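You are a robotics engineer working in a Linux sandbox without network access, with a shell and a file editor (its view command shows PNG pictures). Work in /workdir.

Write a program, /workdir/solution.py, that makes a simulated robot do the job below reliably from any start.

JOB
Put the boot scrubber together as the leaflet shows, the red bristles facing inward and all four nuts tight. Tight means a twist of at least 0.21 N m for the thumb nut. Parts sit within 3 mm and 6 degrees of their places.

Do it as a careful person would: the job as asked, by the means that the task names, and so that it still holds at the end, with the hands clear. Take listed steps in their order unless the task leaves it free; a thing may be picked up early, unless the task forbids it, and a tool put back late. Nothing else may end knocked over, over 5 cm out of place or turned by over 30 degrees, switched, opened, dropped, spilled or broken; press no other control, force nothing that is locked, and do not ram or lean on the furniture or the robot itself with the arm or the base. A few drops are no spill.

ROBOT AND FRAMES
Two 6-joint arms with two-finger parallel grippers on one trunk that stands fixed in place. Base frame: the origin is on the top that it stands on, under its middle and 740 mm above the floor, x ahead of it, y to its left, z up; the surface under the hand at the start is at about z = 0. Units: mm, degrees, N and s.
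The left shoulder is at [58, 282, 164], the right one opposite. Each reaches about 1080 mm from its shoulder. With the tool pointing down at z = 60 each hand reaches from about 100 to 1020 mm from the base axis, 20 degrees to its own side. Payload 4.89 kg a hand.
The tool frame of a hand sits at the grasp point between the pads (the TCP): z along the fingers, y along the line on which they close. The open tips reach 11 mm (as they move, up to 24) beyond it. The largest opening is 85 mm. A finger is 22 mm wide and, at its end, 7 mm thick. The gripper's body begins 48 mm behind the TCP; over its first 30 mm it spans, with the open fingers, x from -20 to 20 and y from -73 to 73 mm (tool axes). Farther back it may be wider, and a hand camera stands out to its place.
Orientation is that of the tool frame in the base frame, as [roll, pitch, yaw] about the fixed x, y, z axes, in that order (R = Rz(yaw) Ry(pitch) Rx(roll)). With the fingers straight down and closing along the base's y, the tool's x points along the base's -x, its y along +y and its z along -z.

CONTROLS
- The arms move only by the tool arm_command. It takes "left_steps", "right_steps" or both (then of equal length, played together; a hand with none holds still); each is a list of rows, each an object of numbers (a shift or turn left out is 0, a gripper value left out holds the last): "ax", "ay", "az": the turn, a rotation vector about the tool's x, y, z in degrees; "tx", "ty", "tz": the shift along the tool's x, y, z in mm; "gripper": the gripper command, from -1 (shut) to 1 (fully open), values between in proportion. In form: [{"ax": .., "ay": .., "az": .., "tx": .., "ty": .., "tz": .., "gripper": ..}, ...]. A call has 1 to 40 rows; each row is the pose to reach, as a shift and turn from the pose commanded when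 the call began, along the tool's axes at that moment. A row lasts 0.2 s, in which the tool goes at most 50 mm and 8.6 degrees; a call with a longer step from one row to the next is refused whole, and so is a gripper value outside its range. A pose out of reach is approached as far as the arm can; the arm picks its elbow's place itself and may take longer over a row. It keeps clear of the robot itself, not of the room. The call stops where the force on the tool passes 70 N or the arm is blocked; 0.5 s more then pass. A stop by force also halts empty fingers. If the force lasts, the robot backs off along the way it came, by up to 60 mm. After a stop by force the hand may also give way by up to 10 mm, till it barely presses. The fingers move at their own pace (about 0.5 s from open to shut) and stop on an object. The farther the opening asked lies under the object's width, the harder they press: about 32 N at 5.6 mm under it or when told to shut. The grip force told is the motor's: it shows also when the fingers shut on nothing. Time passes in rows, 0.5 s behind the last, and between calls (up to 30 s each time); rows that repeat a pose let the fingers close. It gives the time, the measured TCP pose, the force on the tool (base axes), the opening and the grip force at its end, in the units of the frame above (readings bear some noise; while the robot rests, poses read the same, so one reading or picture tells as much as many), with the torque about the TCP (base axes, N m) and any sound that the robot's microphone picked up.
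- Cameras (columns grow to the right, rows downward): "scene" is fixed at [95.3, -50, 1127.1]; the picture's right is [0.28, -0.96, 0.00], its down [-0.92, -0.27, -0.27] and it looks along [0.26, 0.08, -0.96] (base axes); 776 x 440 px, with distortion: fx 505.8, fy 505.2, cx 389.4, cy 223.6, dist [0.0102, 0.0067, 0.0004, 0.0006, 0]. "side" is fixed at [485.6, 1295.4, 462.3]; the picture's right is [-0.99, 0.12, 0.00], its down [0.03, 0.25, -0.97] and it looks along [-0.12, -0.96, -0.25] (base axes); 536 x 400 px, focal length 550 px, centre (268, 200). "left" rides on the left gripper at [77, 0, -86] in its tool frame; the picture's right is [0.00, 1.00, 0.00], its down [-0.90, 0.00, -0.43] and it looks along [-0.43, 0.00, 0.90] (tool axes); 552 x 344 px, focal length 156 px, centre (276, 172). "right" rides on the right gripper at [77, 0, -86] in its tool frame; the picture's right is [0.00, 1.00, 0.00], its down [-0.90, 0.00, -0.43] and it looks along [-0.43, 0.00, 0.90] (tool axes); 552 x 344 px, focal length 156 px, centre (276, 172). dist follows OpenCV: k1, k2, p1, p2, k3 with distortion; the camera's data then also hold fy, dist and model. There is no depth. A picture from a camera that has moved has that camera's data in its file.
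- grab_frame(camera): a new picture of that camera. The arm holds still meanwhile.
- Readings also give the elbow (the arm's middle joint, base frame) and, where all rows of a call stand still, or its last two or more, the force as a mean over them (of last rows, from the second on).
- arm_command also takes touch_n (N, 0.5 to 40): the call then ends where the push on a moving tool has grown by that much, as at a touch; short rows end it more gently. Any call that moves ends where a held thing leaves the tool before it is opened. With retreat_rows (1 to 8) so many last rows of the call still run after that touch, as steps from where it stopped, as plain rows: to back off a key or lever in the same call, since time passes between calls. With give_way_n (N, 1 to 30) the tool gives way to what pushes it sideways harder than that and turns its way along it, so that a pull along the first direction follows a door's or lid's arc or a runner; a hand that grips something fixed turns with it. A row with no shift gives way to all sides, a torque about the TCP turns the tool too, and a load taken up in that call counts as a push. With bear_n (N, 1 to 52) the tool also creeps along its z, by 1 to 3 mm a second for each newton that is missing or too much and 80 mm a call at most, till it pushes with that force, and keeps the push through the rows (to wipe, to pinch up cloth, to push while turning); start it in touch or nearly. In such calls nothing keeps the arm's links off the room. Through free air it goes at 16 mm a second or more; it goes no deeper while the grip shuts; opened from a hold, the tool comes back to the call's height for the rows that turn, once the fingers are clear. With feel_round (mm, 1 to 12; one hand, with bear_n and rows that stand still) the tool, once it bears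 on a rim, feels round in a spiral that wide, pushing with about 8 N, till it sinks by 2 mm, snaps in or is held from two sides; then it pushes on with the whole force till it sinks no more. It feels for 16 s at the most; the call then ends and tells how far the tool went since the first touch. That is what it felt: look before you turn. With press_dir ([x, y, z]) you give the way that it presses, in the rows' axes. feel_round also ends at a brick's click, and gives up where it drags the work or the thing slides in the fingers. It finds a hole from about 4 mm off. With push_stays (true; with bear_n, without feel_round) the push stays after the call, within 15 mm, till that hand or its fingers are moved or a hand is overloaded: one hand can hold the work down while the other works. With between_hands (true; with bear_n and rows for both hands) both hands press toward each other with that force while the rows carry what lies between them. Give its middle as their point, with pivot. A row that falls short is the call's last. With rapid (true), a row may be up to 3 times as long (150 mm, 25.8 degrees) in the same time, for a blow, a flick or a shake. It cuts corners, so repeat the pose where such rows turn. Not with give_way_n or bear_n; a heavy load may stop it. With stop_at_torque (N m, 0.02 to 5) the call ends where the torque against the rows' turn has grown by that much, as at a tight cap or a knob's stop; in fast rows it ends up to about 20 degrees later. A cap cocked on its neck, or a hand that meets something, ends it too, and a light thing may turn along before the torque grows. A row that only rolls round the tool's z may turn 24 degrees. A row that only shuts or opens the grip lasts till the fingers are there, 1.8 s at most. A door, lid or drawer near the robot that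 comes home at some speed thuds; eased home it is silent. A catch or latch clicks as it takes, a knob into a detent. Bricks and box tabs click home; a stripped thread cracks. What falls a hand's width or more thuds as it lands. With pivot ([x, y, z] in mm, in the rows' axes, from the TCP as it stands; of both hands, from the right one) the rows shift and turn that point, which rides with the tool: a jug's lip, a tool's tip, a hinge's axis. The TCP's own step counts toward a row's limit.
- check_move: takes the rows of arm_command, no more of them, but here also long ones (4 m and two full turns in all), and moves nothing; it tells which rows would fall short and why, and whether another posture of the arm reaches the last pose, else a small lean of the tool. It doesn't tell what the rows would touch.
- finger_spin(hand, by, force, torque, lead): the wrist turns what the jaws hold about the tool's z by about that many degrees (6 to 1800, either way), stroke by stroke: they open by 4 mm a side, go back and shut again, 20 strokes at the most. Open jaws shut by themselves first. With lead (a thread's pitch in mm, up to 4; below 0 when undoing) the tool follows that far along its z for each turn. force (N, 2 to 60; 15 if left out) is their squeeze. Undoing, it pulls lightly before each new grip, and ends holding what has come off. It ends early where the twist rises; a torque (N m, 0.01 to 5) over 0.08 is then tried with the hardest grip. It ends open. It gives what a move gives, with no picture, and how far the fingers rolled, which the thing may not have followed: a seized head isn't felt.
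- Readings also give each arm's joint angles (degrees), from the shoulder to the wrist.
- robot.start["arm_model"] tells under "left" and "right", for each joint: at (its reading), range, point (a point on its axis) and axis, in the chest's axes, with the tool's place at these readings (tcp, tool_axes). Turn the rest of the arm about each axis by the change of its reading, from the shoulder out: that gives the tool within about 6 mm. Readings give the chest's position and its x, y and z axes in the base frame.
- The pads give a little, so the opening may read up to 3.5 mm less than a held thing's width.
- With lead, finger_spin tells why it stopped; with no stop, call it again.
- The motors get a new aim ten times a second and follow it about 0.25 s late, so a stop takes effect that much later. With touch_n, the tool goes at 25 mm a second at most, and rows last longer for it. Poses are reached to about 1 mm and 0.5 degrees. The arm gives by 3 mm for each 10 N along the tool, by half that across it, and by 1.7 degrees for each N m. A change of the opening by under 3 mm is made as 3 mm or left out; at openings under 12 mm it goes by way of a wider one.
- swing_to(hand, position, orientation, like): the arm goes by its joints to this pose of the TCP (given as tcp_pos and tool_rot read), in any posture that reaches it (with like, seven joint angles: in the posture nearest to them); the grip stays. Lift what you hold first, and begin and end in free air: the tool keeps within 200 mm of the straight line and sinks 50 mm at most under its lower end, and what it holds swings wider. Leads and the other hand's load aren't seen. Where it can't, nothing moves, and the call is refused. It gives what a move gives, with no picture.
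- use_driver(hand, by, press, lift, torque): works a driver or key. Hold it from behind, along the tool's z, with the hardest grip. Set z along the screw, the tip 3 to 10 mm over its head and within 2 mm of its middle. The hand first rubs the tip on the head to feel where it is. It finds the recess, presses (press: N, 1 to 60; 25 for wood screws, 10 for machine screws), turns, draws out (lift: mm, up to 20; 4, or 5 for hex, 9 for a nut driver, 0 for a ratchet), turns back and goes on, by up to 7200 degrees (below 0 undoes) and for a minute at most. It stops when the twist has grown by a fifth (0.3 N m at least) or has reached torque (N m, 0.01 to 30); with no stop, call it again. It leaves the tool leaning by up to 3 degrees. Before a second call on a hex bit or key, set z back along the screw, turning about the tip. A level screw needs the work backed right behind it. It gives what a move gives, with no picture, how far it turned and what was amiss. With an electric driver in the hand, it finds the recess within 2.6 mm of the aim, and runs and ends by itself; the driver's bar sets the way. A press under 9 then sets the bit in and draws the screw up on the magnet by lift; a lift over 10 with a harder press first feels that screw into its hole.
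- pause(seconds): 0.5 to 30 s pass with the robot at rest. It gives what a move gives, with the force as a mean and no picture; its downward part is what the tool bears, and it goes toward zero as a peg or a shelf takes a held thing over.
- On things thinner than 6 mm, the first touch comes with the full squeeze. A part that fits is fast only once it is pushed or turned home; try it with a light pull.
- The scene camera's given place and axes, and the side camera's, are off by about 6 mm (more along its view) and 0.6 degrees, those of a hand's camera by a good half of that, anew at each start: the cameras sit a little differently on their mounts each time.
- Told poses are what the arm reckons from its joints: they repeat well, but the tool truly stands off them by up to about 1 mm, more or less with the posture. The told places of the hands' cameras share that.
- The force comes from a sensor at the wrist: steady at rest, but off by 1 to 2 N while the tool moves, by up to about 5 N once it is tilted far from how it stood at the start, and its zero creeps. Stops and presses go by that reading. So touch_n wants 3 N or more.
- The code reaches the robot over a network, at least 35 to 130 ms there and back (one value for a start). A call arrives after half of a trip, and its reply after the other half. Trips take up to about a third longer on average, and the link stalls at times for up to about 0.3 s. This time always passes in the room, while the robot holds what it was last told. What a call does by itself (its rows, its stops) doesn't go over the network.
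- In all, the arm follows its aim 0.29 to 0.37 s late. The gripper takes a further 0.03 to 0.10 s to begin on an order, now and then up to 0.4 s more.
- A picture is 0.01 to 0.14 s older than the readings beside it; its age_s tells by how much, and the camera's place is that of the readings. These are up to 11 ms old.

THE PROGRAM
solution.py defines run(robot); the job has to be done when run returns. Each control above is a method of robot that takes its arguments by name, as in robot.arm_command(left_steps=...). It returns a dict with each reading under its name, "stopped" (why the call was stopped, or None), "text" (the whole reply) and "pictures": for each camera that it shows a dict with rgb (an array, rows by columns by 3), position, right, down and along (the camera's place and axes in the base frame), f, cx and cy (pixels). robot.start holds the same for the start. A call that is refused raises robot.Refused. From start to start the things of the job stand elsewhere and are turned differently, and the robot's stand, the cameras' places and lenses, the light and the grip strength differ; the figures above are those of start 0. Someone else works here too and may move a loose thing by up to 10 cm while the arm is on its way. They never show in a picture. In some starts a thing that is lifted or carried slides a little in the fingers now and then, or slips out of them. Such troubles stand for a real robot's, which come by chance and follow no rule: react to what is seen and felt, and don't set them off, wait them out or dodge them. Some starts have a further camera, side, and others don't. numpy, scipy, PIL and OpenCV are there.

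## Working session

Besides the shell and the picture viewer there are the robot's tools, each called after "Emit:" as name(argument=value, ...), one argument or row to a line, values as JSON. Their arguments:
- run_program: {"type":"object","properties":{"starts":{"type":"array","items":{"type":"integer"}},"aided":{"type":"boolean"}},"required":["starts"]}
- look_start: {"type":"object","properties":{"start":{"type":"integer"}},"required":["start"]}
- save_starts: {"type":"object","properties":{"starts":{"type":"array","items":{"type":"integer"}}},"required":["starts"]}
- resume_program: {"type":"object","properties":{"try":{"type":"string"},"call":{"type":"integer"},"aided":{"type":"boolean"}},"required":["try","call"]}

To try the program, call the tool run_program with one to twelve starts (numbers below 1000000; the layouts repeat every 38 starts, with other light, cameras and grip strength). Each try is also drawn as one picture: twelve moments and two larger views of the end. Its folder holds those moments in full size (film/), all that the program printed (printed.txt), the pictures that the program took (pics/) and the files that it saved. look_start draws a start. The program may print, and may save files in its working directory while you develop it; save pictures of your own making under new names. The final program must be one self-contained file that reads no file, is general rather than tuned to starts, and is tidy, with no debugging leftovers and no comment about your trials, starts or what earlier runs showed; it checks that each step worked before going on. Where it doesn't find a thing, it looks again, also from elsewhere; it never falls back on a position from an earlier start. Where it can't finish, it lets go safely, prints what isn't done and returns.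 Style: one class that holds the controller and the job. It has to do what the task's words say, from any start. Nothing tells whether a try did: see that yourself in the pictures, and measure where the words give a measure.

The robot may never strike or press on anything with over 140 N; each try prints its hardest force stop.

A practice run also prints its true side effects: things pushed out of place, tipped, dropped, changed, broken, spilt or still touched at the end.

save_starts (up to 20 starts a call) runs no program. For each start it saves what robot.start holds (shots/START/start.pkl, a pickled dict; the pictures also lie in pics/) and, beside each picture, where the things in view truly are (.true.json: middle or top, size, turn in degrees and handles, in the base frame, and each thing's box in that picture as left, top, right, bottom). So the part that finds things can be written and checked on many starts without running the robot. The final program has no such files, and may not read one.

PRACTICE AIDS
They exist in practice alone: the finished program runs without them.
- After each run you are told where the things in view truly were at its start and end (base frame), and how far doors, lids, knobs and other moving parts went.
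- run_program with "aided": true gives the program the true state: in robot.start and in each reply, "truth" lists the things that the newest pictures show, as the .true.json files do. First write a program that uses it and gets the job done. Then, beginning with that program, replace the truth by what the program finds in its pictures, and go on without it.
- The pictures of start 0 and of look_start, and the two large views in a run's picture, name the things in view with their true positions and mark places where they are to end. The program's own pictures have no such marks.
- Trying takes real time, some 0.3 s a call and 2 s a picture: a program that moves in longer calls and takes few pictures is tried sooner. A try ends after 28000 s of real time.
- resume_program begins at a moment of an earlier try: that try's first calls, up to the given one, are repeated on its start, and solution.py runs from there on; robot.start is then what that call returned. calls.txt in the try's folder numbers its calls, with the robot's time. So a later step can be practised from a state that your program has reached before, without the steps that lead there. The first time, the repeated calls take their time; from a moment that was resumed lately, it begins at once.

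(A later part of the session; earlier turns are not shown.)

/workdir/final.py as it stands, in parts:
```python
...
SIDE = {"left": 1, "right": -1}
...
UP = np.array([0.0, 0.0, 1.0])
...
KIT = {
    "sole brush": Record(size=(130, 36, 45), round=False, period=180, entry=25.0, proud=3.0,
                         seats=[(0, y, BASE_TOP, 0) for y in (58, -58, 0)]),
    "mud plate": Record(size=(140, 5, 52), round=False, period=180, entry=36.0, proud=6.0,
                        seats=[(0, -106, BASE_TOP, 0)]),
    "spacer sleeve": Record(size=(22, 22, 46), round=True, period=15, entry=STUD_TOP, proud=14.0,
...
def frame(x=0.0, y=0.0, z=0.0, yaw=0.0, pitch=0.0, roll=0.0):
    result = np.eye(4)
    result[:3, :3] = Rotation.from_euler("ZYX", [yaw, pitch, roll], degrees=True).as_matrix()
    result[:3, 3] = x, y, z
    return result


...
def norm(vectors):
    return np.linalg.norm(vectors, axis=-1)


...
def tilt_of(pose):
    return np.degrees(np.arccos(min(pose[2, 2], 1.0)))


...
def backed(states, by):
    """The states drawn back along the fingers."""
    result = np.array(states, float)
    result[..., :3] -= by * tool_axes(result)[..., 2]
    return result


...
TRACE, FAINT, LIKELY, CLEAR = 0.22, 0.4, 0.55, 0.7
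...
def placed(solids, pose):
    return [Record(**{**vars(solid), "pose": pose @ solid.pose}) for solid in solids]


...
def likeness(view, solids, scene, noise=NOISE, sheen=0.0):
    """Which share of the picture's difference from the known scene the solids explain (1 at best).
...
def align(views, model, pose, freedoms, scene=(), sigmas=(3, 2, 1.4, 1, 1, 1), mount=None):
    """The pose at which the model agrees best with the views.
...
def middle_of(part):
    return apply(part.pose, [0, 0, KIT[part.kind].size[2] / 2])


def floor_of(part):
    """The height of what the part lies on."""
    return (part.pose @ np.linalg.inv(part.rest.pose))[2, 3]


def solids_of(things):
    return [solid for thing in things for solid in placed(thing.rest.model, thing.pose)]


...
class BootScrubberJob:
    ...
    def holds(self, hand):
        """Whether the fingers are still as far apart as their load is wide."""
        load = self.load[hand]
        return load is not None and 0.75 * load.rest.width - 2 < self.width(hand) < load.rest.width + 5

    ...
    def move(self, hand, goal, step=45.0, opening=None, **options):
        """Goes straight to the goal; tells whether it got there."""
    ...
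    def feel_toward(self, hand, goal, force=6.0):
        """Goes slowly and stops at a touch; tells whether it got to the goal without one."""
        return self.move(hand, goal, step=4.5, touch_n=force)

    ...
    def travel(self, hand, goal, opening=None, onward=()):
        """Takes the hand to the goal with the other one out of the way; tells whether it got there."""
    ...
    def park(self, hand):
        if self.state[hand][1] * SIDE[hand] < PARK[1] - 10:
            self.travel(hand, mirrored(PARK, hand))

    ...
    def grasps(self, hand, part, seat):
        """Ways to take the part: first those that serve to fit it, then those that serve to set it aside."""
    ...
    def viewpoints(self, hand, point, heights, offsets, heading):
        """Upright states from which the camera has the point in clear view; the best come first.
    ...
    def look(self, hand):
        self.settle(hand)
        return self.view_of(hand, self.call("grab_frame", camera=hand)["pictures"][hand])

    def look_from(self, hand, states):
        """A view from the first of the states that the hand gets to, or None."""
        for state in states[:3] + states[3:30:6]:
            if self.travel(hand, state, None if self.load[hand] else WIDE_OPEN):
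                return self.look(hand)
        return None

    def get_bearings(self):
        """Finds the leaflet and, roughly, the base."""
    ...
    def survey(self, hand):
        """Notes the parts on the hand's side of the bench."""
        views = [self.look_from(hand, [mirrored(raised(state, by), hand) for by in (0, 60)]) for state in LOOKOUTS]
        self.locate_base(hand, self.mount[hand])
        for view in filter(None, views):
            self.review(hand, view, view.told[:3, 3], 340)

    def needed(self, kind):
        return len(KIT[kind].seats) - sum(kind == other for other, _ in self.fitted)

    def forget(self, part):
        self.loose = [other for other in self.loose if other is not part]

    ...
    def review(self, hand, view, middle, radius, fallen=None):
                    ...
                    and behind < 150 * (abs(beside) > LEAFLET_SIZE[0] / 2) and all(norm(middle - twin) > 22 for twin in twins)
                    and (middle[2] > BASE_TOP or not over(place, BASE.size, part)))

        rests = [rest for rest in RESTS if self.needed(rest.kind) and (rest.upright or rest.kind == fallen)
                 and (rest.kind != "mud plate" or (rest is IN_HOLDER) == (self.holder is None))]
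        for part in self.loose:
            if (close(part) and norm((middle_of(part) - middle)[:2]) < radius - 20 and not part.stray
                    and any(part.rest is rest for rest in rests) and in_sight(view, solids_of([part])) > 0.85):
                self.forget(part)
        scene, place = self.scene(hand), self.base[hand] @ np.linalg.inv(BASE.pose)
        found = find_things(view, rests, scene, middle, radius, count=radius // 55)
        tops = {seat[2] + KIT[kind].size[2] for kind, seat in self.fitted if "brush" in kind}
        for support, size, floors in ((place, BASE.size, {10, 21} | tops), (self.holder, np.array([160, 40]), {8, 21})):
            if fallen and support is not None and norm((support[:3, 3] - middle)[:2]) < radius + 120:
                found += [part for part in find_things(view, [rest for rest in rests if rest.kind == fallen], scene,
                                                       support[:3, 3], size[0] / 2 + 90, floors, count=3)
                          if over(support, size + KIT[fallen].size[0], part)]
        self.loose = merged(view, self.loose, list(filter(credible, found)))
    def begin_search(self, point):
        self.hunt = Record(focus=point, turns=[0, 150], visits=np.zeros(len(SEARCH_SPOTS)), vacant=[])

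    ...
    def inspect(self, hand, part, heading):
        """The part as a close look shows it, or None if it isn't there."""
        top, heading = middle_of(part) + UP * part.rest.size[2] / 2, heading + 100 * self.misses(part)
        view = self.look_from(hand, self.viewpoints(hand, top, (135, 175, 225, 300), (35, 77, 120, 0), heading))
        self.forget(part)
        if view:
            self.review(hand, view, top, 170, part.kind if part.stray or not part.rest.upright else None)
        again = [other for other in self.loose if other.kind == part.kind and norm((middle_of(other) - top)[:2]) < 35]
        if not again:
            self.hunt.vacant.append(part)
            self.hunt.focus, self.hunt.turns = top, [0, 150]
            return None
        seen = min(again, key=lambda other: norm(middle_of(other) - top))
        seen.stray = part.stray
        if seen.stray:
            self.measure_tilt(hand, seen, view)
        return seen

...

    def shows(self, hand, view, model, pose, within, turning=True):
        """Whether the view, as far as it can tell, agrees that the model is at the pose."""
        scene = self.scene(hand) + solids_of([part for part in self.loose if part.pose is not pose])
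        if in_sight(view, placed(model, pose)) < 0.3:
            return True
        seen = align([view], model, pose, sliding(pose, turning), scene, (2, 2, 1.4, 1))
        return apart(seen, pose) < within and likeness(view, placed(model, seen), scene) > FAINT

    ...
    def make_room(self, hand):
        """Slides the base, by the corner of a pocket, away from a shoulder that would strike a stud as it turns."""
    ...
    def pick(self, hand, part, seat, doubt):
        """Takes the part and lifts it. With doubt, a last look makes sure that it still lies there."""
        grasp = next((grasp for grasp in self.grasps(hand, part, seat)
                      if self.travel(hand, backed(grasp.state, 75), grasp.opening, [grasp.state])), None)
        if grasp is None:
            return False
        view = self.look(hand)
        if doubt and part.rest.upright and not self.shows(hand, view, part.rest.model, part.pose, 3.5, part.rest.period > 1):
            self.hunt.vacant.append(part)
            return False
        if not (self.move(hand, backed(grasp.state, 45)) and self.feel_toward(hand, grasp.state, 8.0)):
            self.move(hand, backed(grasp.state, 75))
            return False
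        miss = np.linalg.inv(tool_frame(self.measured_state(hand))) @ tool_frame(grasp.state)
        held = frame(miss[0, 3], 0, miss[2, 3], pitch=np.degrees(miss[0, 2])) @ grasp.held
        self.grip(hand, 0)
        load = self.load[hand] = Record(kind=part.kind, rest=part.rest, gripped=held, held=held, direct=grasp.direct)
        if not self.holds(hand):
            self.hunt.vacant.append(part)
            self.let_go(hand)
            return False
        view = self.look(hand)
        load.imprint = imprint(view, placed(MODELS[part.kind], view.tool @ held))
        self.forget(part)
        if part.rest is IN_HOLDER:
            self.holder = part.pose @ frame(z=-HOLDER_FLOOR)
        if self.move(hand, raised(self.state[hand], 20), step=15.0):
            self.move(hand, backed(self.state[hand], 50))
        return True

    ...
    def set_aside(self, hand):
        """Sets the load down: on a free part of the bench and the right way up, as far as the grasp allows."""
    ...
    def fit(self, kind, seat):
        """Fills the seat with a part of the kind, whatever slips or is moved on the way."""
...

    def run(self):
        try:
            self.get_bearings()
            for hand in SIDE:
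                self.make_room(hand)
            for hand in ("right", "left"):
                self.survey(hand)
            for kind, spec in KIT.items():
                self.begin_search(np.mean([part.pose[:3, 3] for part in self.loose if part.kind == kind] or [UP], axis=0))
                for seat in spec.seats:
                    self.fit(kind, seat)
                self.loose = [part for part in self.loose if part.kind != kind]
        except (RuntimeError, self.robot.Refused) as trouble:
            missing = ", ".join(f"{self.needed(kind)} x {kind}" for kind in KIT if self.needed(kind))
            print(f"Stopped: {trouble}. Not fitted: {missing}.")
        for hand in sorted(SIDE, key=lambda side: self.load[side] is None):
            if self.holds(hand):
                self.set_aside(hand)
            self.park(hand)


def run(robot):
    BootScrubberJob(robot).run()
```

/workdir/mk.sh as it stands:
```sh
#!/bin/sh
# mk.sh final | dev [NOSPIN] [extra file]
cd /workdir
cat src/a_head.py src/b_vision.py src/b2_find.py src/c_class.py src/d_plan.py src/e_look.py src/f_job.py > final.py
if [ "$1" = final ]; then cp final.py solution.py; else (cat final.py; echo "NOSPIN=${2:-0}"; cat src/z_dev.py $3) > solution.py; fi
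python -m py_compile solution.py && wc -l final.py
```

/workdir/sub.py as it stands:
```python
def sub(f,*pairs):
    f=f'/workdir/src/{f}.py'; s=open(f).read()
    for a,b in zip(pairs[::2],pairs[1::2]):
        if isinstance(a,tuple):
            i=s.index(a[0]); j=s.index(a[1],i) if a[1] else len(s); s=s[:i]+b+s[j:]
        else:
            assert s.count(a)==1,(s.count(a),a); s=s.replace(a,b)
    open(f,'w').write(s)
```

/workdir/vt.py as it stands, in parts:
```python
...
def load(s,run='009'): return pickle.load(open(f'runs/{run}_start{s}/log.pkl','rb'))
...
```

```bash
cd /workdir && python - <<'E'
from sub import sub
sub('e_look',
 ('        view = self.look_from(hand, self.viewpoints(hand, top, (135, 175','        self.forget(part)\n        if view:'),
 '''        heights = (135, 175, 225, 300)[part.stray:]
        view = self.look_from(hand, self.viewpoints(hand, top, heights, (35, 77, 120, 0), heading))
''',
 ('        if not again:','    def shows('),
 '''        if again:
            seen = min(again, key=lambda other: norm(middle_of(other) - top))
            seen.stray = part.stray
            if not seen.stray or self.confirm(hand, seen, view):
                return seen
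            self.forget(seen)
        self.hunt.vacant.append(part)
        self.hunt.focus, self.hunt.turns = top, [0, 150]
        return None

    def confirm(self, hand, part, view):
        """Whether a second view also shows a fallen part; the two tell if it lies on or against something."""
        def scores(pose):
            return [likeness(each, placed(part.rest.model, pose), scene, **part.rest.leeway) for each in (view, other)]

        other = self.look_from(hand, self.viewpoints(hand, middle_of(part), (180, 220, 270), (90, 50), self.state[hand][3] + 120))
        if other is None:
            return True
        scene = self.scene(hand) + solids_of([thing for thing in self.loose if thing is not part])
        ray, half = middle_of(part) - view.told[:3, 3], KIT[part.kind].size[2] / 2
        starts = [frame(*(rise * ray / ray[2])) @ part.pose @ frame(z=half, pitch=pitch) @ frame(z=-half)
                  for rise in (-28, -12, 0, 12, 24, 38) for pitch in (-25, 0, 25) if floor_of(part) + rise > -13]
        pose = max((align([view, other], part.rest.model, start, np.eye(6)[:5 if KIT[part.kind].round else 6], scene,
                          (5, 4, 4, 3, 3, 2, 2, 1.4, 1.4, 1, 1)) for start in starts), key=lambda pose: sum(scores(pose)))
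        differs = tilt_of(pose @ np.linalg.inv(part.pose)) > 8 or abs((pose - part.pose)[2, 3]) > 2.5
        if differs and sum(scores(pose)) > sum(scores(part.pose)) + 0.04:
            part.pose = pose
        return min(scores(part.pose)) > TRACE

''')
sub('f_job',
 ('        grasp = next((grasp for grasp in self.grasps(hand, part, seat)\n','        miss = np.linalg'),
 '''        start, slow = (120, 120) if part.stray else (75, 45)
        grasp = next((grasp for grasp in self.grasps(hand, part, seat)
                      if self.travel(hand, backed(grasp.state, start), grasp.opening, [grasp.state])), None)
        if grasp is None:
            return False
        view = self.look(hand)
        if doubt and part.rest.upright and not self.shows(hand, view, part.rest.model, part.pose, 3.5, part.rest.period > 1):
            self.hunt.vacant.append(part)
            return False
        if not (self.move(hand, backed(grasp.state, slow)) and self.feel_toward(hand, grasp.state, 8.0)):
            self.move(hand, backed(grasp.state, start))
            return False
''',
 ('    def run(self):','\n\ndef run(robot)'),
 '''    def assemble(self):
        self.get_bearings()
        for hand in SIDE:
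            self.make_room(hand)
        for hand in ("right", "left"):
            self.survey(hand)
        for kind, spec in KIT.items():
            self.begin_search(np.mean([part.pose[:3, 3] for part in self.loose if part.kind == kind] or [UP], axis=0))
            for seat in spec.seats:
                self.fit(kind, seat)
            self.loose = [part for part in self.loose if part.kind != kind]

    def withdraw(self):
        """Sets down whatever is still held and takes both hands clear."""
        for hand in sorted(SIDE, key=lambda side: self.load[side] is None):
            if self.holds(hand):
                self.set_aside(hand)
            self.load[hand] = None
            self.park(hand)

    def run(self):
        for stage in (self.assemble, self.withdraw):
            try:
                stage()
            except (RuntimeError, self.robot.Refused) as trouble:
                missing = ", ".join(f"{self.needed(kind)} x {kind}" for kind in KIT if self.needed(kind))
                print(f"Stopped: {trouble}. Not fitted: {missing or 'nothing'}.")
''')
E
./mk.sh dev 0 && time python mock.py 4 2>&1 | tail -5 && N=8 python ev.py m 4 | cut -c1-200 | tail -12; ./mk.sh final; python -m pyflakes final.py 2>&1 | head
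```

```text
1451 final.py
== m4
34 130 set_aside L -> True
83 376 set_aside R -> True
92 420 set_aside R -> True
101 463 set_aside R -> True
106 489 END 14 cpu 120
1451 final.py
python3.13: No module named pyflakes
real	2m1.396s
user	1m59.057s
sys	0m1.576s
```

```bash
cd /workdir && ./mk.sh dev 0
```

```text
1451 final.py
```

Emit:
run_program(
  starts=[89,90,91,92,93,94,95,96,97,98],
  aided=true,
)

```text
start 89: the program ran to its end; ended at 1466 s after 683 calls; force stops 0; side effects: none; picture: runs/019_start89/film.png
truly, at the start (base frame, mm): boot scrubber base middle [388.0, -11.0, 57.0], turned -92.0 degrees; sole brush middle [208.0, 279.0, 23.0], turned 148.0 degrees; sole brush middle [332.0, 239.0, 23.0], turned -82.0 degrees; sole brush middle [428.0, 243.0, 23.0], turned 74.0 degrees; mud plate middle [504.0, 245.0, 32.0], turned -87.0 degrees; side brush middle [387.0, -223.0, 18.0], turned -92.0 degrees; side brush middle [443.0, -330.0, 18.0], turned 92.0 degrees; spacer sleeve middle [257.0, 396.0, 23.0], turned -58.0 degrees; spacer sleeve middle [192.0, 447.0, 23.0], turned 90.0 degrees; spacer sleeve middle [375.0, 364.0, 23.0], turned 61.0 degrees; spacer sleeve middle [330.0, 426.0, 23.0], turned 8.0 degrees; thumb nut middle [366.0, -447.0, 10.0], turned 166.0 degrees; thumb nut middle [501.0, -401.0, 10.0], turned -55.0 degrees; thumb nut middle [308.0, -292.0, 10.0], turned 43.0 degrees; thumb nut middle [80.0, -151.0, 10.0], turned 118.0 degrees; leaflet middle [649.0, -88.0, 133.0], turned -89.0 degrees
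truly, at the end (base frame, mm): boot scrubber base middle [387.0, -12.0, 57.0], turned -92.0 degrees; sole brush middle [407.0, -13.0, 39.0], turned 88.0 degrees; sole brush middle [349.0, -10.0, 39.0], turned -92.0 degrees; sole brush middle [465.0, -15.0, 39.0], turned 88.0 degrees; mud plate middle [302.0, -9.0, 42.0], turned -92.0 degrees; side brush middle [405.0, -101.0, 80.0], turned 88.0 degrees; side brush middle [411.0, 75.0, 80.0], turned -92.0 degrees; spacer sleeve middle [470.0, 86.0, 39.0], turned -70.0 degrees; spacer sleeve middle [353.0, 89.0, 39.0], turned 88.0 degrees; spacer sleeve middle [346.0, -111.0, 39.0], turned 61.0 degrees; spacer sleeve middle [462.0, -115.0, 39.0], turned 5.0 degrees; thumb nut middle [346.0, -110.0, 107.0], turned 134.0 degrees; thumb nut middle [462.0, -115.0, 107.0], turned -81.0 degrees; thumb nut middle [469.0, 85.0, 107.0], turned 21.0 degrees; thumb nut middle [353.0, 90.0, 107.0], turned 97.0 degrees

start 90: the program ran to its end; ended at 1415 s after 619 calls; force stops 0; side effects: none; picture: runs/019_start90/film.png
truly, at the start (base frame, mm): boot scrubber base middle [395.0, 89.0, 57.0], turned -90.0 degrees; sole brush middle [182.0, 279.0, 23.0], turned -92.0 degrees; sole brush middle [296.0, 302.0, 23.0], turned -70.0 degrees; sole brush middle [407.0, 329.0, 23.0], turned -120.0 degrees; mud plate middle [497.0, 341.0, 32.0], turned -89.0 degrees; side brush middle [492.0, -170.0, 18.0], turned -45.0 degrees; side brush middle [418.0, -395.0, 18.0], turned 91.0 degrees; spacer sleeve middle [445.0, 439.0, 23.0], turned 12.0 degrees; spacer sleeve middle [395.0, 456.0, 23.0], turned -176.0 degrees; spacer sleeve middle [512.0, 453.0, 23.0], turned 119.0 degrees; spacer sleeve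 middle [338.0, 514.0, 23.0], turned -62.0 degrees; thumb nut middle [118.0, -150.0, 10.0], turned -83.0 degrees; thumb nut middle [376.0, -285.0, 10.0], turned 95.0 degrees; thumb nut middle [157.0, -269.0, 10.0], turned -59.0 degrees; thumb nut middle [537.0, -324.0, 10.0], turned 31.0 degrees; leaflet middle [636.0, 138.0, 133.0], turned -91.0 degrees
truly, at the end (base frame, mm): boot scrubber base middle [394.0, 89.0, 57.0], turned -90.0 degrees; sole brush middle [414.0, 89.0, 39.0], turned -90.0 degrees; sole brush middle [356.0, 89.0, 39.0], turned -90.0 degrees; sole brush middle [472.0, 89.0, 39.0], turned -90.0 degrees; mud plate middle [309.0, 90.0, 42.0], turned -90.0 degrees; side brush middle [416.0, 177.0, 80.0], turned -90.0 degrees; side brush middle [414.0, 1.0, 80.0], turned 90.0 degrees; spacer sleeve middle [357.0, 190.0, 39.0], turned 11.0 degrees; spacer sleeve middle [356.0, -10.0, 39.0], turned 126.0 degrees; spacer sleeve middle [473.0, 189.0, 39.0], turned 113.0 degrees; spacer sleeve middle [471.0, -11.0, 39.0], turned -53.0 degrees; thumb nut middle [472.0, -11.0, 107.0], turned -98.0 degrees; thumb nut middle [473.0, 189.0, 107.0], turned 78.0 degrees; thumb nut middle [357.0, 189.0, 107.0], turned -82.0 degrees; thumb nut middle [356.0, -11.0, 107.0], turned 18.0 degrees

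start 91: the program ran to its end; ended at 1676 s after 758 calls; force stops 0; side effects: none; picture: runs/019_start91/film.png
truly, at the start (base frame, mm): boot scrubber base middle [245.0, 22.0, 57.0], turned 169.0 degrees; sole brush middle [98.0, 251.0, 23.0], turned 67.0 degrees; sole brush middle [338.0, 464.0, 23.0], turned -122.0 degrees; sole brush middle [294.0, 302.0, 23.0], turned -136.0 degrees; mud plate middle [421.0, 291.0, 32.0], turned -90.0 degrees; side brush middle [376.0, -197.0, 18.0], turned -85.0 degrees; side brush middle [334.0, -319.0, 18.0], turned -106.0 degrees; spacer sleeve middle [189.0, 188.0, 23.0], turned -103.0 degrees; spacer sleeve middle [594.0, 174.0, 23.0], turned 130.0 degrees; spacer sleeve middle [543.0, 348.0, 23.0], turned 163.0 degrees; spacer sleeve middle [485.0, 317.0, 23.0], turned -35.0 degrees; thumb nut middle [176.0, -478.0, 10.0], turned 47.0 degrees; thumb nut middle [154.0, -168.0, 10.0], turned -118.0 degrees; thumb nut middle [445.0, -421.0, 10.0], turned -161.0 degrees; thumb nut middle [193.0, -356.0, 10.0], turned 32.0 degrees; leaflet middle [576.0, -80.0, 133.0], turned -91.0 degrees
truly, at the end (base frame, mm): boot scrubber base middle [245.0, 21.0, 57.0], turned 169.0 degrees; sole brush middle [241.0, 0.0, 39.0], turned -11.0 degrees; sole brush middle [230.0, -56.0, 39.0], turned 169.0 degrees; sole brush middle [252.0, 58.0, 39.0], turned 169.0 degrees; mud plate middle [261.0, 105.0, 42.0], turned 169.0 degrees; side brush middle [155.0, 17.0, 80.0], turned -11.0 degrees; side brush middle [327.0, -15.0, 80.0], turned 169.0 degrees; spacer sleeve middle [328.0, -76.0, 39.0], turned -99.0 degrees; spacer sleeve middle [351.0, 39.0, 39.0], turned 132.0 degrees; spacer sleeve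 middle [132.0, -38.0, 39.0], turned 166.0 degrees; spacer sleeve middle [154.0, 76.0, 39.0], turned -33.0 degrees; thumb nut middle [328.0, -75.0, 107.0], turned 39.0 degrees; thumb nut middle [154.0, 77.0, 107.0], turned -127.0 degrees; thumb nut middle [350.0, 38.0, 107.0], turned -95.0 degrees; thumb nut middle [131.0, -37.0, 107.0], turned 13.0 degrees

start 92: the program ran to its end; ended at 1481 s after 725 calls; force stops 0; side effects: none; picture: runs/019_start92/film.png
truly, at the start (base frame, mm): boot scrubber base middle [308.0, 20.0, 57.0], turned -90.0 degrees; sole brush middle [91.0, 195.0, 23.0], turned -124.0 degrees; sole brush middle [504.0, 450.0, 23.0], turned 22.0 degrees; sole brush middle [347.0, 274.0, 23.0], turned -96.0 degrees; mud plate middle [440.0, 280.0, 32.0], turned -101.0 degrees; side brush middle [380.0, -148.0, 18.0], turned -90.0 degrees; side brush middle [322.0, -288.0, 18.0], turned 11.0 degrees; spacer sleeve middle [255.0, 223.0, 23.0], turned -103.0 degrees; spacer sleeve middle [302.0, 375.0, 23.0], turned 50.0 degrees; spacer sleeve middle [588.0, 224.0, 23.0], turned -76.0 degrees; spacer sleeve middle [290.0, 518.0, 23.0], turned 14.0 degrees; thumb nut middle [224.0, -242.0, 10.0], turned -92.0 degrees; thumb nut middle [205.0, -295.0, 10.0], turned 172.0 degrees; thumb nut middle [153.0, -118.0, 10.0], turned -77.0 degrees; thumb nut middle [450.0, -444.0, 10.0], turned 53.0 degrees; slotted holder middle [440.0, 280.0, 12.0], turned -101.0 degrees
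truly, at the end (base frame, mm): boot scrubber base middle [307.0, 20.0, 57.0], turned -90.0 degrees; sole brush middle [328.0, 19.0, 39.0], turned -91.0 degrees; sole brush middle [270.0, 20.0, 39.0], turned 90.0 degrees; sole brush middle [385.0, 19.0, 39.0], turned -91.0 degrees; mud plate middle [222.0, 21.0, 42.0], turned -90.0 degrees; side brush middle [329.0, 107.0, 80.0], turned -90.0 degrees; side brush middle [326.0, -68.0, 80.0], turned 90.0 degrees; spacer sleeve middle [269.0, -80.0, 39.0], turned -104.0 degrees; spacer sleeve middle [271.0, 120.0, 39.0], turned 48.0 degrees; spacer sleeve middle [387.0, 119.0, 39.0], turned -77.0 degrees; spacer sleeve middle [385.0, -82.0, 39.0], turned 8.0 degrees; thumb nut middle [386.0, 119.0, 107.0], turned -112.0 degrees; thumb nut middle [270.0, 120.0, 107.0], turned 146.0 degrees; thumb nut middle [385.0, -81.0, 107.0], turned -99.0 degrees; thumb nut middle [269.0, -80.0, 107.0], turned 26.0 degrees

start 93: the program ran to its end; ended at 2071 s after 955 calls; force stops 0; side effects: none; picture: runs/019_start93/film.png
truly, at the start (base frame, mm): boot scrubber base middle [328.0, 48.0, 57.0], turned -92.0 degrees; sole brush middle [186.0, 313.0, 23.0], turned -124.0 degrees; sole brush middle [305.0, 314.0, 23.0], turned -104.0 degrees; sole brush middle [378.0, 275.0, 23.0], turned -86.0 degrees; mud plate middle [440.0, 304.0, 32.0], turned -90.0 degrees; side brush middle [274.0, -138.0, 18.0], turned -101.0 degrees; side brush middle [278.0, -257.0, 18.0], turned -78.0 degrees; spacer sleeve middle [411.0, 547.0, 23.0], turned 59.0 degrees; spacer sleeve middle [248.0, 461.0, 23.0], turned 92.0 degrees; spacer sleeve middle [295.0, 452.0, 23.0], turned 112.0 degrees; spacer sleeve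 middle [536.0, 252.0, 23.0], turned 162.0 degrees; thumb nut middle [126.0, 80.0, 10.0], turned 133.0 degrees; thumb nut middle [307.0, -390.0, 10.0], turned 90.0 degrees; thumb nut middle [88.0, -304.0, 10.0], turned 131.0 degrees; thumb nut middle [359.0, -421.0, 10.0], turned 6.0 degrees; leaflet middle [588.0, -22.0, 133.0], turned -94.0 degrees
truly, at the end (base frame, mm): boot scrubber base middle [327.0, 48.0, 57.0], turned -92.0 degrees; sole brush middle [348.0, 47.0, 39.0], turned -92.0 degrees; sole brush middle [406.0, 45.0, 39.0], turned -93.0 degrees; sole brush middle [290.0, 49.0, 39.0], turned -93.0 degrees; mud plate middle [242.0, 52.0, 42.0], turned -92.0 degrees; side brush middle [353.0, 135.0, 80.0], turned -92.0 degrees; side brush middle [345.0, -41.0, 80.0], turned 88.0 degrees; spacer sleeve middle [286.0, -50.0, 39.0], turned 67.0 degrees; spacer sleeve middle [294.0, 149.0, 39.0], turned 96.0 degrees; spacer sleeve middle [410.0, 144.0, 39.0], turned 109.0 degrees; spacer sleeve middle [402.0, -55.0, 39.0], turned 155.0 degrees; thumb nut middle [410.0, 145.0, 107.0], turned 158.0 degrees; thumb nut middle [401.0, -55.0, 107.0], turned 61.0 degrees; thumb nut middle [88.0, -304.0, 10.0], turned 131.0 degrees; thumb nut middle [285.0, -50.0, 107.0], turned -21.0 degrees
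Stopped: a thumb nut was not found. Not fitted: 1 x thumb nut.

start 94: the program ran to its end; ended at 1524 s after 682 calls; force stops 0; side effects: none; picture: runs/019_start94/film.png
truly, at the start (base frame, mm): boot scrubber base middle [282.0, -32.0, 57.0], turned 1.0 degrees; sole brush middle [213.0, 375.0, 23.0], turned 80.0 degrees; sole brush middle [274.0, 209.0, 23.0], turned 89.0 degrees; sole brush middle [330.0, 433.0, 23.0], turned -98.0 degrees; mud plate middle [344.0, 213.0, 32.0], turned -80.0 degrees; side brush middle [332.0, -193.0, 18.0], turned -92.0 degrees; side brush middle [222.0, -305.0, 18.0], turned -106.0 degrees; spacer sleeve middle [111.0, 23.0, 23.0], turned 70.0 degrees; spacer sleeve middle [27.0, 236.0, 23.0], turned -167.0 degrees; spacer sleeve middle [212.0, 265.0, 23.0], turned 46.0 degrees; spacer sleeve middle [442.0, 253.0, 23.0], turned -175.0 degrees; thumb nut middle [1.0, -97.0, 10.0], turned 43.0 degrees; thumb nut middle [505.0, -396.0, 10.0], turned 10.0 degrees; thumb nut middle [364.0, -310.0, 10.0], turned 48.0 degrees; thumb nut middle [255.0, -450.0, 10.0], turned 80.0 degrees; leaflet middle [553.0, -98.0, 133.0], turned -90.0 degrees
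truly, at the end (base frame, mm): boot scrubber base middle [281.0, -33.0, 57.0], turned 1.0 degrees; sole brush middle [281.0, -12.0, 39.0], turned 1.0 degrees; sole brush middle [282.0, -70.0, 39.0], turned 1.0 degrees; sole brush middle [280.0, 46.0, 39.0], turned -179.0 degrees; mud plate middle [282.0, -119.0, 42.0], turned 0.0 degrees; side brush middle [369.0, -12.0, 80.0], turned -180.0 degrees; side brush middle [193.0, -12.0, 80.0], turned 1.0 degrees; spacer sleeve middle [380.0, 46.0, 39.0], turned 71.0 degrees; spacer sleeve middle [180.0, 45.0, 39.0], turned -166.0 degrees; spacer sleeve middle [181.0, -71.0, 39.0], turned 38.0 degrees; spacer sleeve middle [381.0, -70.0, 39.0], turned -174.0 degrees; thumb nut middle [380.0, 47.0, 107.0], turned 29.0 degrees; thumb nut middle [180.0, 44.0, 107.0], turned -13.0 degrees; thumb nut middle [381.0, -69.0, 107.0], turned 22.0 degrees; thumb nut middle [181.0, -72.0, 107.0], turned 51.0 degrees

start 95: the program ran to its end; ended at 1369 s after 599 calls; force stops 0; side effects: none; picture: runs/019_start95/film.png
truly, at the start (base frame, mm): boot scrubber base middle [397.0, -6.0, 57.0], turned -96.0 degrees; sole brush middle [469.0, 492.0, 23.0], turned 101.0 degrees; sole brush middle [348.0, 213.0, 23.0], turned -85.0 degrees; sole brush middle [140.0, 238.0, 23.0], turned -148.0 degrees; mud plate middle [455.0, 240.0, 32.0], turned -79.0 degrees; side brush middle [359.0, -423.0, 18.0], turned -17.0 degrees; side brush middle [537.0, -452.0, 18.0], turned 117.0 degrees; spacer sleeve middle [566.0, 202.0, 23.0], turned -93.0 degrees; spacer sleeve middle [203.0, 357.0, 23.0], turned 124.0 degrees; spacer sleeve middle [577.0, 340.0, 23.0], turned -135.0 degrees; spacer sleeve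 middle [339.0, 341.0, 23.0], turned -117.0 degrees; thumb nut middle [152.0, -117.0, 10.0], turned -177.0 degrees; thumb nut middle [244.0, -181.0, 10.0], turned -56.0 degrees; thumb nut middle [239.0, -312.0, 10.0], turned 70.0 degrees; thumb nut middle [423.0, -192.0, 10.0], turned -152.0 degrees; slotted holder middle [455.0, 240.0, 12.0], turned -79.0 degrees
truly, at the end (base frame, mm): boot scrubber base middle [396.0, -6.0, 57.0], turned -96.0 degrees; sole brush middle [359.0, -3.0, 39.0], turned 84.0 degrees; sole brush middle [474.0, -14.0, 39.0], turned -96.0 degrees; sole brush middle [416.0, -8.0, 39.0], turned -96.0 degrees; mud plate middle [311.0, 2.0, 42.0], turned -96.0 degrees; side brush middle [407.0, -96.0, 80.0], turned 84.0 degrees; side brush middle [426.0, 79.0, 80.0], turned -96.0 degrees; spacer sleeve middle [485.0, 84.0, 39.0], turned -99.0 degrees; spacer sleeve middle [369.0, 96.0, 39.0], turned 121.0 degrees; spacer sleeve middle [348.0, -102.0, 39.0], turned -141.0 degrees; spacer sleeve middle [463.0, -115.0, 39.0], turned -120.0 degrees; thumb nut middle [485.0, 85.0, 107.0], turned 150.0 degrees; thumb nut middle [463.0, -114.0, 107.0], turned -90.0 degrees; thumb nut middle [369.0, 97.0, 107.0], turned 25.0 degrees; thumb nut middle [348.0, -102.0, 107.0], turned 176.0 degrees

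start 96: the program ran to its end; ended at 1404 s after 587 calls; force stops 0; side effects: none; picture: runs/019_start96/film.png
truly, at the start (base frame, mm): boot scrubber base middle [349.0, -5.0, 57.0], turned 86.0 degrees; sole brush middle [170.0, 127.0, 23.0], turned -101.0 degrees; sole brush middle [327.0, 464.0, 23.0], turned 112.0 degrees; sole brush middle [407.0, 246.0, 23.0], turned -102.0 degrees; mud plate middle [497.0, 272.0, 32.0], turned -79.0 degrees; side brush middle [455.0, -256.0, 18.0], turned -28.0 degrees; side brush middle [293.0, -334.0, 18.0], turned -111.0 degrees; spacer sleeve middle [527.0, 413.0, 23.0], turned -173.0 degrees; spacer sleeve middle [565.0, 317.0, 23.0], turned 14.0 degrees; spacer sleeve middle [289.0, 314.0, 23.0], turned -164.0 degrees; spacer sleeve middle [178.0, 326.0, 23.0], turned 14.0 degrees; thumb nut middle [432.0, -399.0, 10.0], turned -176.0 degrees; thumb nut middle [278.0, -186.0, 10.0], turned -177.0 degrees; thumb nut middle [564.0, -406.0, 10.0], turned 70.0 degrees; thumb nut middle [373.0, -431.0, 10.0], turned 8.0 degrees; leaflet middle [644.0, -80.0, 133.0], turned -90.0 degrees
truly, at the end (base frame, mm): boot scrubber base middle [349.0, -5.0, 57.0], turned 86.0 degrees; sole brush middle [385.0, -7.0, 39.0], turned -94.0 degrees; sole brush middle [328.0, -4.0, 39.0], turned 86.0 degrees; sole brush middle [271.0, 0.0, 39.0], turned -94.0 degrees; mud plate middle [434.0, -12.0, 42.0], turned -94.0 degrees; side brush middle [335.0, 84.0, 80.0], turned -94.0 degrees; side brush middle [323.0, -92.0, 80.0], turned 86.0 degrees; spacer sleeve middle [278.0, 100.0, 39.0], turned -174.0 degrees; spacer sleeve middle [393.0, 91.0, 39.0], turned 20.0 degrees; spacer sleeve middle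 [264.0, -100.0, 39.0], turned -162.0 degrees; spacer sleeve middle [380.0, -108.0, 39.0], turned 4.0 degrees; thumb nut middle [277.0, 100.0, 107.0], turned 158.0 degrees; thumb nut middle [393.0, 92.0, 107.0], turned 152.0 degrees; thumb nut middle [379.0, -108.0, 107.0], turned 40.0 degrees; thumb nut middle [263.0, -100.0, 107.0], turned -17.0 degrees

start 97: the program ran to its end; ended at 2040 s after 947 calls; force stops 1, the hardest at 105 N; side effects: none; picture: runs/019_start97/film.png
truly, at the start (base frame, mm): boot scrubber base middle [390.0, -22.0, 57.0], turned -96.0 degrees; sole brush middle [562.0, 427.0, 23.0], turned 116.0 degrees; sole brush middle [270.0, 464.0, 23.0], turned 17.0 degrees; sole brush middle [383.0, 212.0, 23.0], turned -94.0 degrees; mud plate middle [462.0, 251.0, 32.0], turned -92.0 degrees; side brush middle [237.0, -337.0, 18.0], turned -153.0 degrees; side brush middle [397.0, -337.0, 18.0], turned -102.0 degrees; spacer sleeve middle [203.0, 73.0, 23.0], turned 74.0 degrees; spacer sleeve middle [389.0, 390.0, 23.0], turned 135.0 degrees; spacer sleeve middle [162.0, 298.0, 23.0], turned 60.0 degrees; spacer sleeve middle [220.0, 149.0, 23.0], turned -138.0 degrees; thumb nut middle [76.0, -83.0, 10.0], turned 70.0 degrees; thumb nut middle [276.0, -211.0, 10.0], turned -16.0 degrees; thumb nut middle [416.0, -226.0, 10.0], turned -66.0 degrees; thumb nut middle [297.0, -473.0, 10.0], turned 162.0 degrees; leaflet middle [637.0, -94.0, 133.0], turned -91.0 degrees
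truly, at the end (base frame, mm): boot scrubber base middle [390.0, -22.0, 57.0], turned -96.0 degrees; sole brush middle [468.0, -30.0, 39.0], turned 84.0 degrees; sole brush middle [352.0, -18.0, 39.0], turned 84.0 degrees; sole brush middle [411.0, -24.0, 39.0], turned 84.0 degrees; mud plate middle [305.0, -12.0, 42.0], turned -96.0 degrees; side brush middle [420.0, 63.0, 80.0], turned -96.0 degrees; side brush middle [402.0, -111.0, 80.0], turned 84.0 degrees; spacer sleeve middle [458.0, -129.0, 39.0], turned 62.0 degrees; spacer sleeve middle [478.0, 70.0, 39.0], turned 107.0 degrees; spacer sleeve middle [362.0, 81.0, 39.0], turned 30.0 degrees; spacer sleeve middle [342.0, -117.0, 39.0], turned -144.0 degrees; thumb nut middle [457.0, -130.0, 107.0], turned 28.0 degrees; thumb nut middle [342.0, -117.0, 107.0], turned -61.0 degrees; thumb nut middle [478.0, 69.0, 107.0], turned -96.0 degrees; thumb nut middle [363.0, 82.0, 107.0], turned 130.0 degrees

start 98: the program ran to its end; ended at 1402 s after 602 calls; force stops 0; side effects: none; picture: runs/019_start98/film.png
truly, at the start (base frame, mm): boot scrubber base middle [405.0, -7.0, 57.0], turned -81.0 degrees; sole brush middle [354.0, 237.0, 23.0], turned -61.0 degrees; sole brush middle [376.0, 356.0, 23.0], turned -180.0 degrees; sole brush middle [242.0, 244.0, 23.0], turned 59.0 degrees; mud plate middle [502.0, 234.0, 32.0], turned -79.0 degrees; side brush middle [432.0, -214.0, 18.0], turned -92.0 degrees; side brush middle [430.0, -293.0, 18.0], turned -90.0 degrees; spacer sleeve middle [577.0, 252.0, 23.0], turned 88.0 degrees; spacer sleeve middle [434.0, 272.0, 23.0], turned 98.0 degrees; spacer sleeve middle [271.0, 395.0, 23.0], turned -1.0 degrees; spacer sleeve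 middle [509.0, 376.0, 23.0], turned 176.0 degrees; thumb nut middle [215.0, -131.0, 10.0], turned 146.0 degrees; thumb nut middle [269.0, -194.0, 10.0], turned -170.0 degrees; thumb nut middle [381.0, -418.0, 10.0], turned -16.0 degrees; thumb nut middle [253.0, -425.0, 10.0], turned -125.0 degrees; leaflet middle [644.0, -80.0, 133.0], turned -90.0 degrees
truly, at the end (base frame, mm): boot scrubber base middle [403.0, -8.0, 57.0], turned -81.0 degrees; sole brush middle [481.0, 5.0, 39.0], turned -81.0 degrees; sole brush middle [366.0, -13.0, 39.0], turned 99.0 degrees; sole brush middle [423.0, -4.0, 39.0], turned 99.0 degrees; mud plate middle [319.0, -22.0, 42.0], turned -81.0 degrees; side brush middle [438.0, -91.0, 80.0], turned 99.0 degrees; side brush middle [409.0, 82.0, 80.0], turned -81.0 degrees; spacer sleeve middle [382.0, -113.0, 39.0], turned 79.0 degrees; spacer sleeve middle [497.0, -95.0, 39.0], turned 90.0 degrees; spacer sleeve middle [351.0, 85.0, 39.0], turned -7.0 degrees; spacer sleeve middle [465.0, 103.0, 39.0], turned 166.0 degrees; thumb nut middle [465.0, 103.0, 107.0], turned 118.0 degrees; thumb nut middle [497.0, -94.0, 107.0], turned -109.0 degrees; thumb nut middle [382.0, -113.0, 107.0], turned -41.0 degrees; thumb nut middle [350.0, 85.0, 107.0], turned -143.0 degrees
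```

```bash
cd /workdir && cat ev.py && N=70 W=230 python ev.py 019 97 | cut -c1-260
```

```text
import sys,re,glob,os
# ev.py RUN [starts]: the unusual lines of each try's log; env N = most lines, FROM = first picture
fs=[f'/tmp/m{s}/dev.txt' for s in sys.argv[2:]] if sys.argv[1]=='m' else [f'runs/{sys.argv[1]}_start{s}/dev.txt' for s in sys.argv[2:]] or sorted(glob.glob(f'runs/{sys.argv[1]}_*/dev.txt'))
for f in fs:
    print('==',f.split('/')[-2]); n=0; last=None
    for l in open(f):
        l=re.sub(r"(left|right) joints allow[^\]]*\]|the commanded pose is now the measured one|TEXT arm_command|stopped in row|spacer |thumb ",lambda m:'TEXT' if 'TEXT' in m[0] else '',l)
        l=' '.join(l.split()); w=l.split()
        if "since the first touch" in l or len(w)<5 and 'TEXT' in l or "row's line" in l: continue
        if len(w)<3 or not w[0].isdigit(): 'Error' in l and print(l[:160]); continue
        odd=(w[2].isupper() or w[2] in('set_aside','drag','hand_over') or os.environ.get('ALL')) and 'TEXT finger_spin' not in l and int(w[0])>=int(os.environ.get('FROM',0))
        if odd and ((n<int(os.environ.get('N',10)) and w[:3]!=last) or w[2]=='END'):
            l=re.sub(r'\(-?\d+ -?\d+ [\d.]+ -?\d+\)',lambda m:'('+','.join(m[0][1:].split()[:2])+')',l)
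            for a,b in (('. ',' '),('.]',']'),('[ ','['),('-0 ','0 '),('-0]','0]'),(' 0 0]',']'),(' -> False',''),('right','R'),('left','L')): l=l.replace(a,b)
            print(l[:int(os.environ.get('W',130))]); n+=1; last=w[:3]
== 019_start97
28 184 TEXT 3 (L hand): the held thing L the tool;
28 184 SHORT [0.7 0.2 -0.7 0 0.1 0 ] [383 211 195 -94]
28 184 INSERT L (0,-58)
33 248 TEXT 1 (L hand): the force on the tool passed its limit at 105 N (the readings are from after the stop);
33 248 SHORT [1.5 -0.5 20.7 -0.4 0.9 4.3] [405 230 71 -60 0 -65]
34 257 set_aside L -> True
38 304 set_aside L -> True
47 400 set_aside L -> True
68 560 INSPECT L <spa6 [349 402 23] 0 0.71> 165.00 -> None
74 599 INSPECT L <spa6 [163 296 23] 0 0.65> 135.00 -> None
78 628 SHOWS L <> [165.4 307.6 12.1 -0.8] 3.50 False d 4.2 like 0.50
78 628 PICK L <spa6 [163 303 35] -1 0.61> (-100,-58) [179 243 171 -40 -23 14] w 40.4 direct None
79 637 INSPECT L <spa6 [163 303 35] -1 0.61> -40.08 -> None
83 667 INSPECT L <spa6 [162 297 23] 0 0.76> -60.00 -> None
88 709 INSPECT L <spa6 [163 297 23] 0 0.85> 105.00 -> None
113 971 TEXT L hand out of reach, approached as far as the arm can: row 1 (row 1: the arm would meet the robot's body; short by 9.0 mm and 0.0 degrees)
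113 971 SHORT [-0.2 0.1 -18.7 0 0 0 ] [166 298 76 -162 10 -11]
114 988 set_aside L -> True
122 1049 TEXT 2 (R hand): the held thing L the tool;
122 1049 SHORT [-0.1 -0.1 -0.1 0 0.2 0 ] [398 -336 100 -12]
122 1049 INSERT R (87,0)
133 1165 set_aside R -> True
157 1833 set_aside R -> True
162 2039 END 14 cpu 382
```

```bash
cd /workdir && grep -n "survey\|fit thumb" runs/019_start93/dev.txt | cut -c1-600; tail -n 130 runs/019_start93/dev.txt | grep -v "+ -$" | cut -c1-200 | tail -50
```

```text
6:10 51 survey right -> None <sid8 [ 278 -257   18] -168 0.96> <sid8 [ 275 -138   18] 169 0.94> <thu11 [  90 -304   10] 0 0.69> <thu11 [ 359 -421   10] 0 0.94> <thu11 [ 308 -389   10] 0 0.93>
11:20 116 survey left -> None <sid8 [ 278 -257   18] -168 0.96> <sid8 [ 275 -138   18] 169 0.94> <sol0 [381 277  22] 94 0.91> <sol0 [306 317  23] 76 0.92> <mud3 [442 304  32] 90 0.88> <sol0 [190 316  22] 55 0.83> <spa6 [537 253  23] 0 0.88> <thu11 [ 359 -421   10] 0 0.94> <thu11 [ 308 -389   10] 0 0.93> <thu11 [127  80  10] 0 0.82> <spa6 [412 547  23] 0 0.96> <thu11 [  90 -304   10] 0 0.69> <spa6 [296 451  23] 0 0.90> <spa6 [250 462  23] 0 0.75>
158:95 1009 fit thumb nut (100 -58 105.50 0) -> None 
172:100 1203 fit thumb nut (100 58 105.50 0) -> None 
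186:105 1399 fit thumb nut (-100 58 105.50 0) -> None 
94 832 follow_load right -> <> slid [0. 0. 0.] 0.0 w 32.5 true [ 0.  -0.9  0.3] tilt 0 yaw 3.0
94 832 base_stayed right <> -> True d 0.6 like 0.89
94 837 lower_in right (100 -58 105.50 0) 4 -> True proud -0.2 force [-0.5, -0.5, 1.4]
95 841 shows right <> [286.5 -50.1 105.5 -92.1] 6.00 False -> True d 0.2 like 0.88
95 841 insert right (100 -58 105.50 0) -> True 
95 911 TEXT finger_spin fingers rolled: 990.0 | strokes: 7
95 978 TEXT finger_spin fingers rolled: 990.0 | strokes: 7
95 1008 TEXT finger_spin fingers rolled: 189.0 | strokes: 4 | stopped: the twist at the wrist rose to the torque asked for
95 1009 tighten right (100 -58 105.50 0) -> True 
95 1009 fit thumb nut (100 -58 105.50 0) -> None 
96 1015 review 170 0.2s + <thu11 [ 308 -390   10] 0 0.90> -
96 1015 inspect right <thu11 [ 308 -390   10] 0 0.92> 30.00 -> <thu11 [ 308 -390   10] 0 0.90> true [-0.9 -0.2  0.4] tilt 0 yaw 90.0
97 1018 shows right <> [ 307.9 -389.8    0.1    0. ] 3.50 False -> True d 0.4 like 0.93
98 1028 pick right <thu11 [ 308 -390   10] 0 0.90> (100 58 105.50 0) -> True [ 308. -390.   98.   30.   -0.    0.] w 32.8 direct True
99 1033 follow_load right -> <> slid [ 0. -0.  0.] 0.0 w 32.8 true [ 0.1 -0.7  0.5] tilt 1 yaw 88.0
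99 1033 base_stayed right <> -> True d 0.2 like 0.88
99 1037 lower_in right (100 58 105.50 0) 4 -> True proud -0.2 force [-0.8, -0.3, 0.6]
100 1041 shows right <> [402.4 -54.3 105.5 -92.1] 6.00 False -> True d 0.4 like 0.86
100 1041 insert right (100 58 105.50 0) -> True 
100 1111 TEXT finger_spin fingers rolled: 1050.0 | strokes: 7
100 1182 TEXT finger_spin fingers rolled: 1050.0 | strokes: 7
100 1202 TEXT finger_spin fingers rolled: 79.0 | strokes: 3 | stopped: the twist at the wrist rose to the torque asked for
100 1203 tighten right (100 58 105.50 0) -> True 
100 1203 fit thumb nut (100 58 105.50 0) -> None 
101 1208 review 170 0.2s + <thu11 [126  80  10] 0 0.91> -
101 1208 inspect right <thu11 [127  80  10] 0 0.82> -75.00 -> <thu11 [126  80  10] 0 0.91> true [ 0.4 -0.5  0.4] tilt 0 yaw 133.0
102 1211 shows right <> [125.6  80.5   0.1   0. ] 3.50 False -> True d 0.2 like 0.89
103 1221 pick right <thu11 [126  80  10] 0 0.91> (-100 58 105.50 0) -> True [126.  81.  97. -75.   0.  -0.] w 32.8 direct True
104 1226 follow_load right -> <> slid [0. 0. 0.] 0.0 w 32.8 true [-0.3 -0.8 -0.3] tilt 0 yaw 176.0
104 1226 base_stayed right <> -> True d 1.2 like 0.87
104 1230 lower_in right (-100 58 105.50 0) 4 -> True proud 0.2 force [0.1, -0.4, 0.9]
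105 1234 shows right <> [409.6 145.6 105.5 -92.1] 6.00 False -> True d 1.1 like 0.85
105 1234 insert right (-100 58 105.50 0) -> True 
105 1304 TEXT finger_spin fingers rolled: 970.0 | strokes: 6
105 1370 TEXT finger_spin fingers rolled: 970.0 | strokes: 6
105 1398 TEXT finger_spin fingers rolled: 200.0 | strokes: 3 | stopped: the twist at the wrist rose to the torque asked for
105 1399 tighten right (-100 58 105.50 0) -> True 
105 1399 fit thumb nut (-100 58 105.50 0) -> None 
106 1404 INSPECT right <thu11 [  90 -304   10] 0 0.69> -105.00 -> None 
114 1478 review 240 10.1s + <thu12 [ 233 -108   16] -164 0.70> -
115 1495 INSPECT right <thu12 [ 233 -108   16] -164 0.70> 16.13 -> None 
135 1821 review 240 2.5s + <thu11 [  89 -304   10] 0 0.55> -
136 1829 INSPECT right <thu11 [  89 -304   10] 0 0.55> 90.00 -> None 
139 1852 review 240 1.8s + <thu11 [  87 -305   10] 0 0.89> -
140 1861 INSPECT right <thu11 [  87 -305   10] 0 0.89> -105.00 -> None 
142 1878 NOWAY right [ 118. -217.  164. -110.   -0.   -0.] [  70. -576.  314.  -50.    0.    0.] 2
142 1878 NOWAY right [ 118. -217.  164. -110.   -0.   -0.] [  60. -582.  314.  -65.    0.    0.] 2
142 1878 NOWAY right [ 118. -217.  164. -110.   -0.   -0.] [  79. -567.  314.  -35.    0.    0.] 2
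142 1878 NOWAY right [ 118. -217.  164. -110.   -0.   -0.] [  48. -586.  314.  -80.    0.    0.] 2
157 2070 END 13 cpu 508
```

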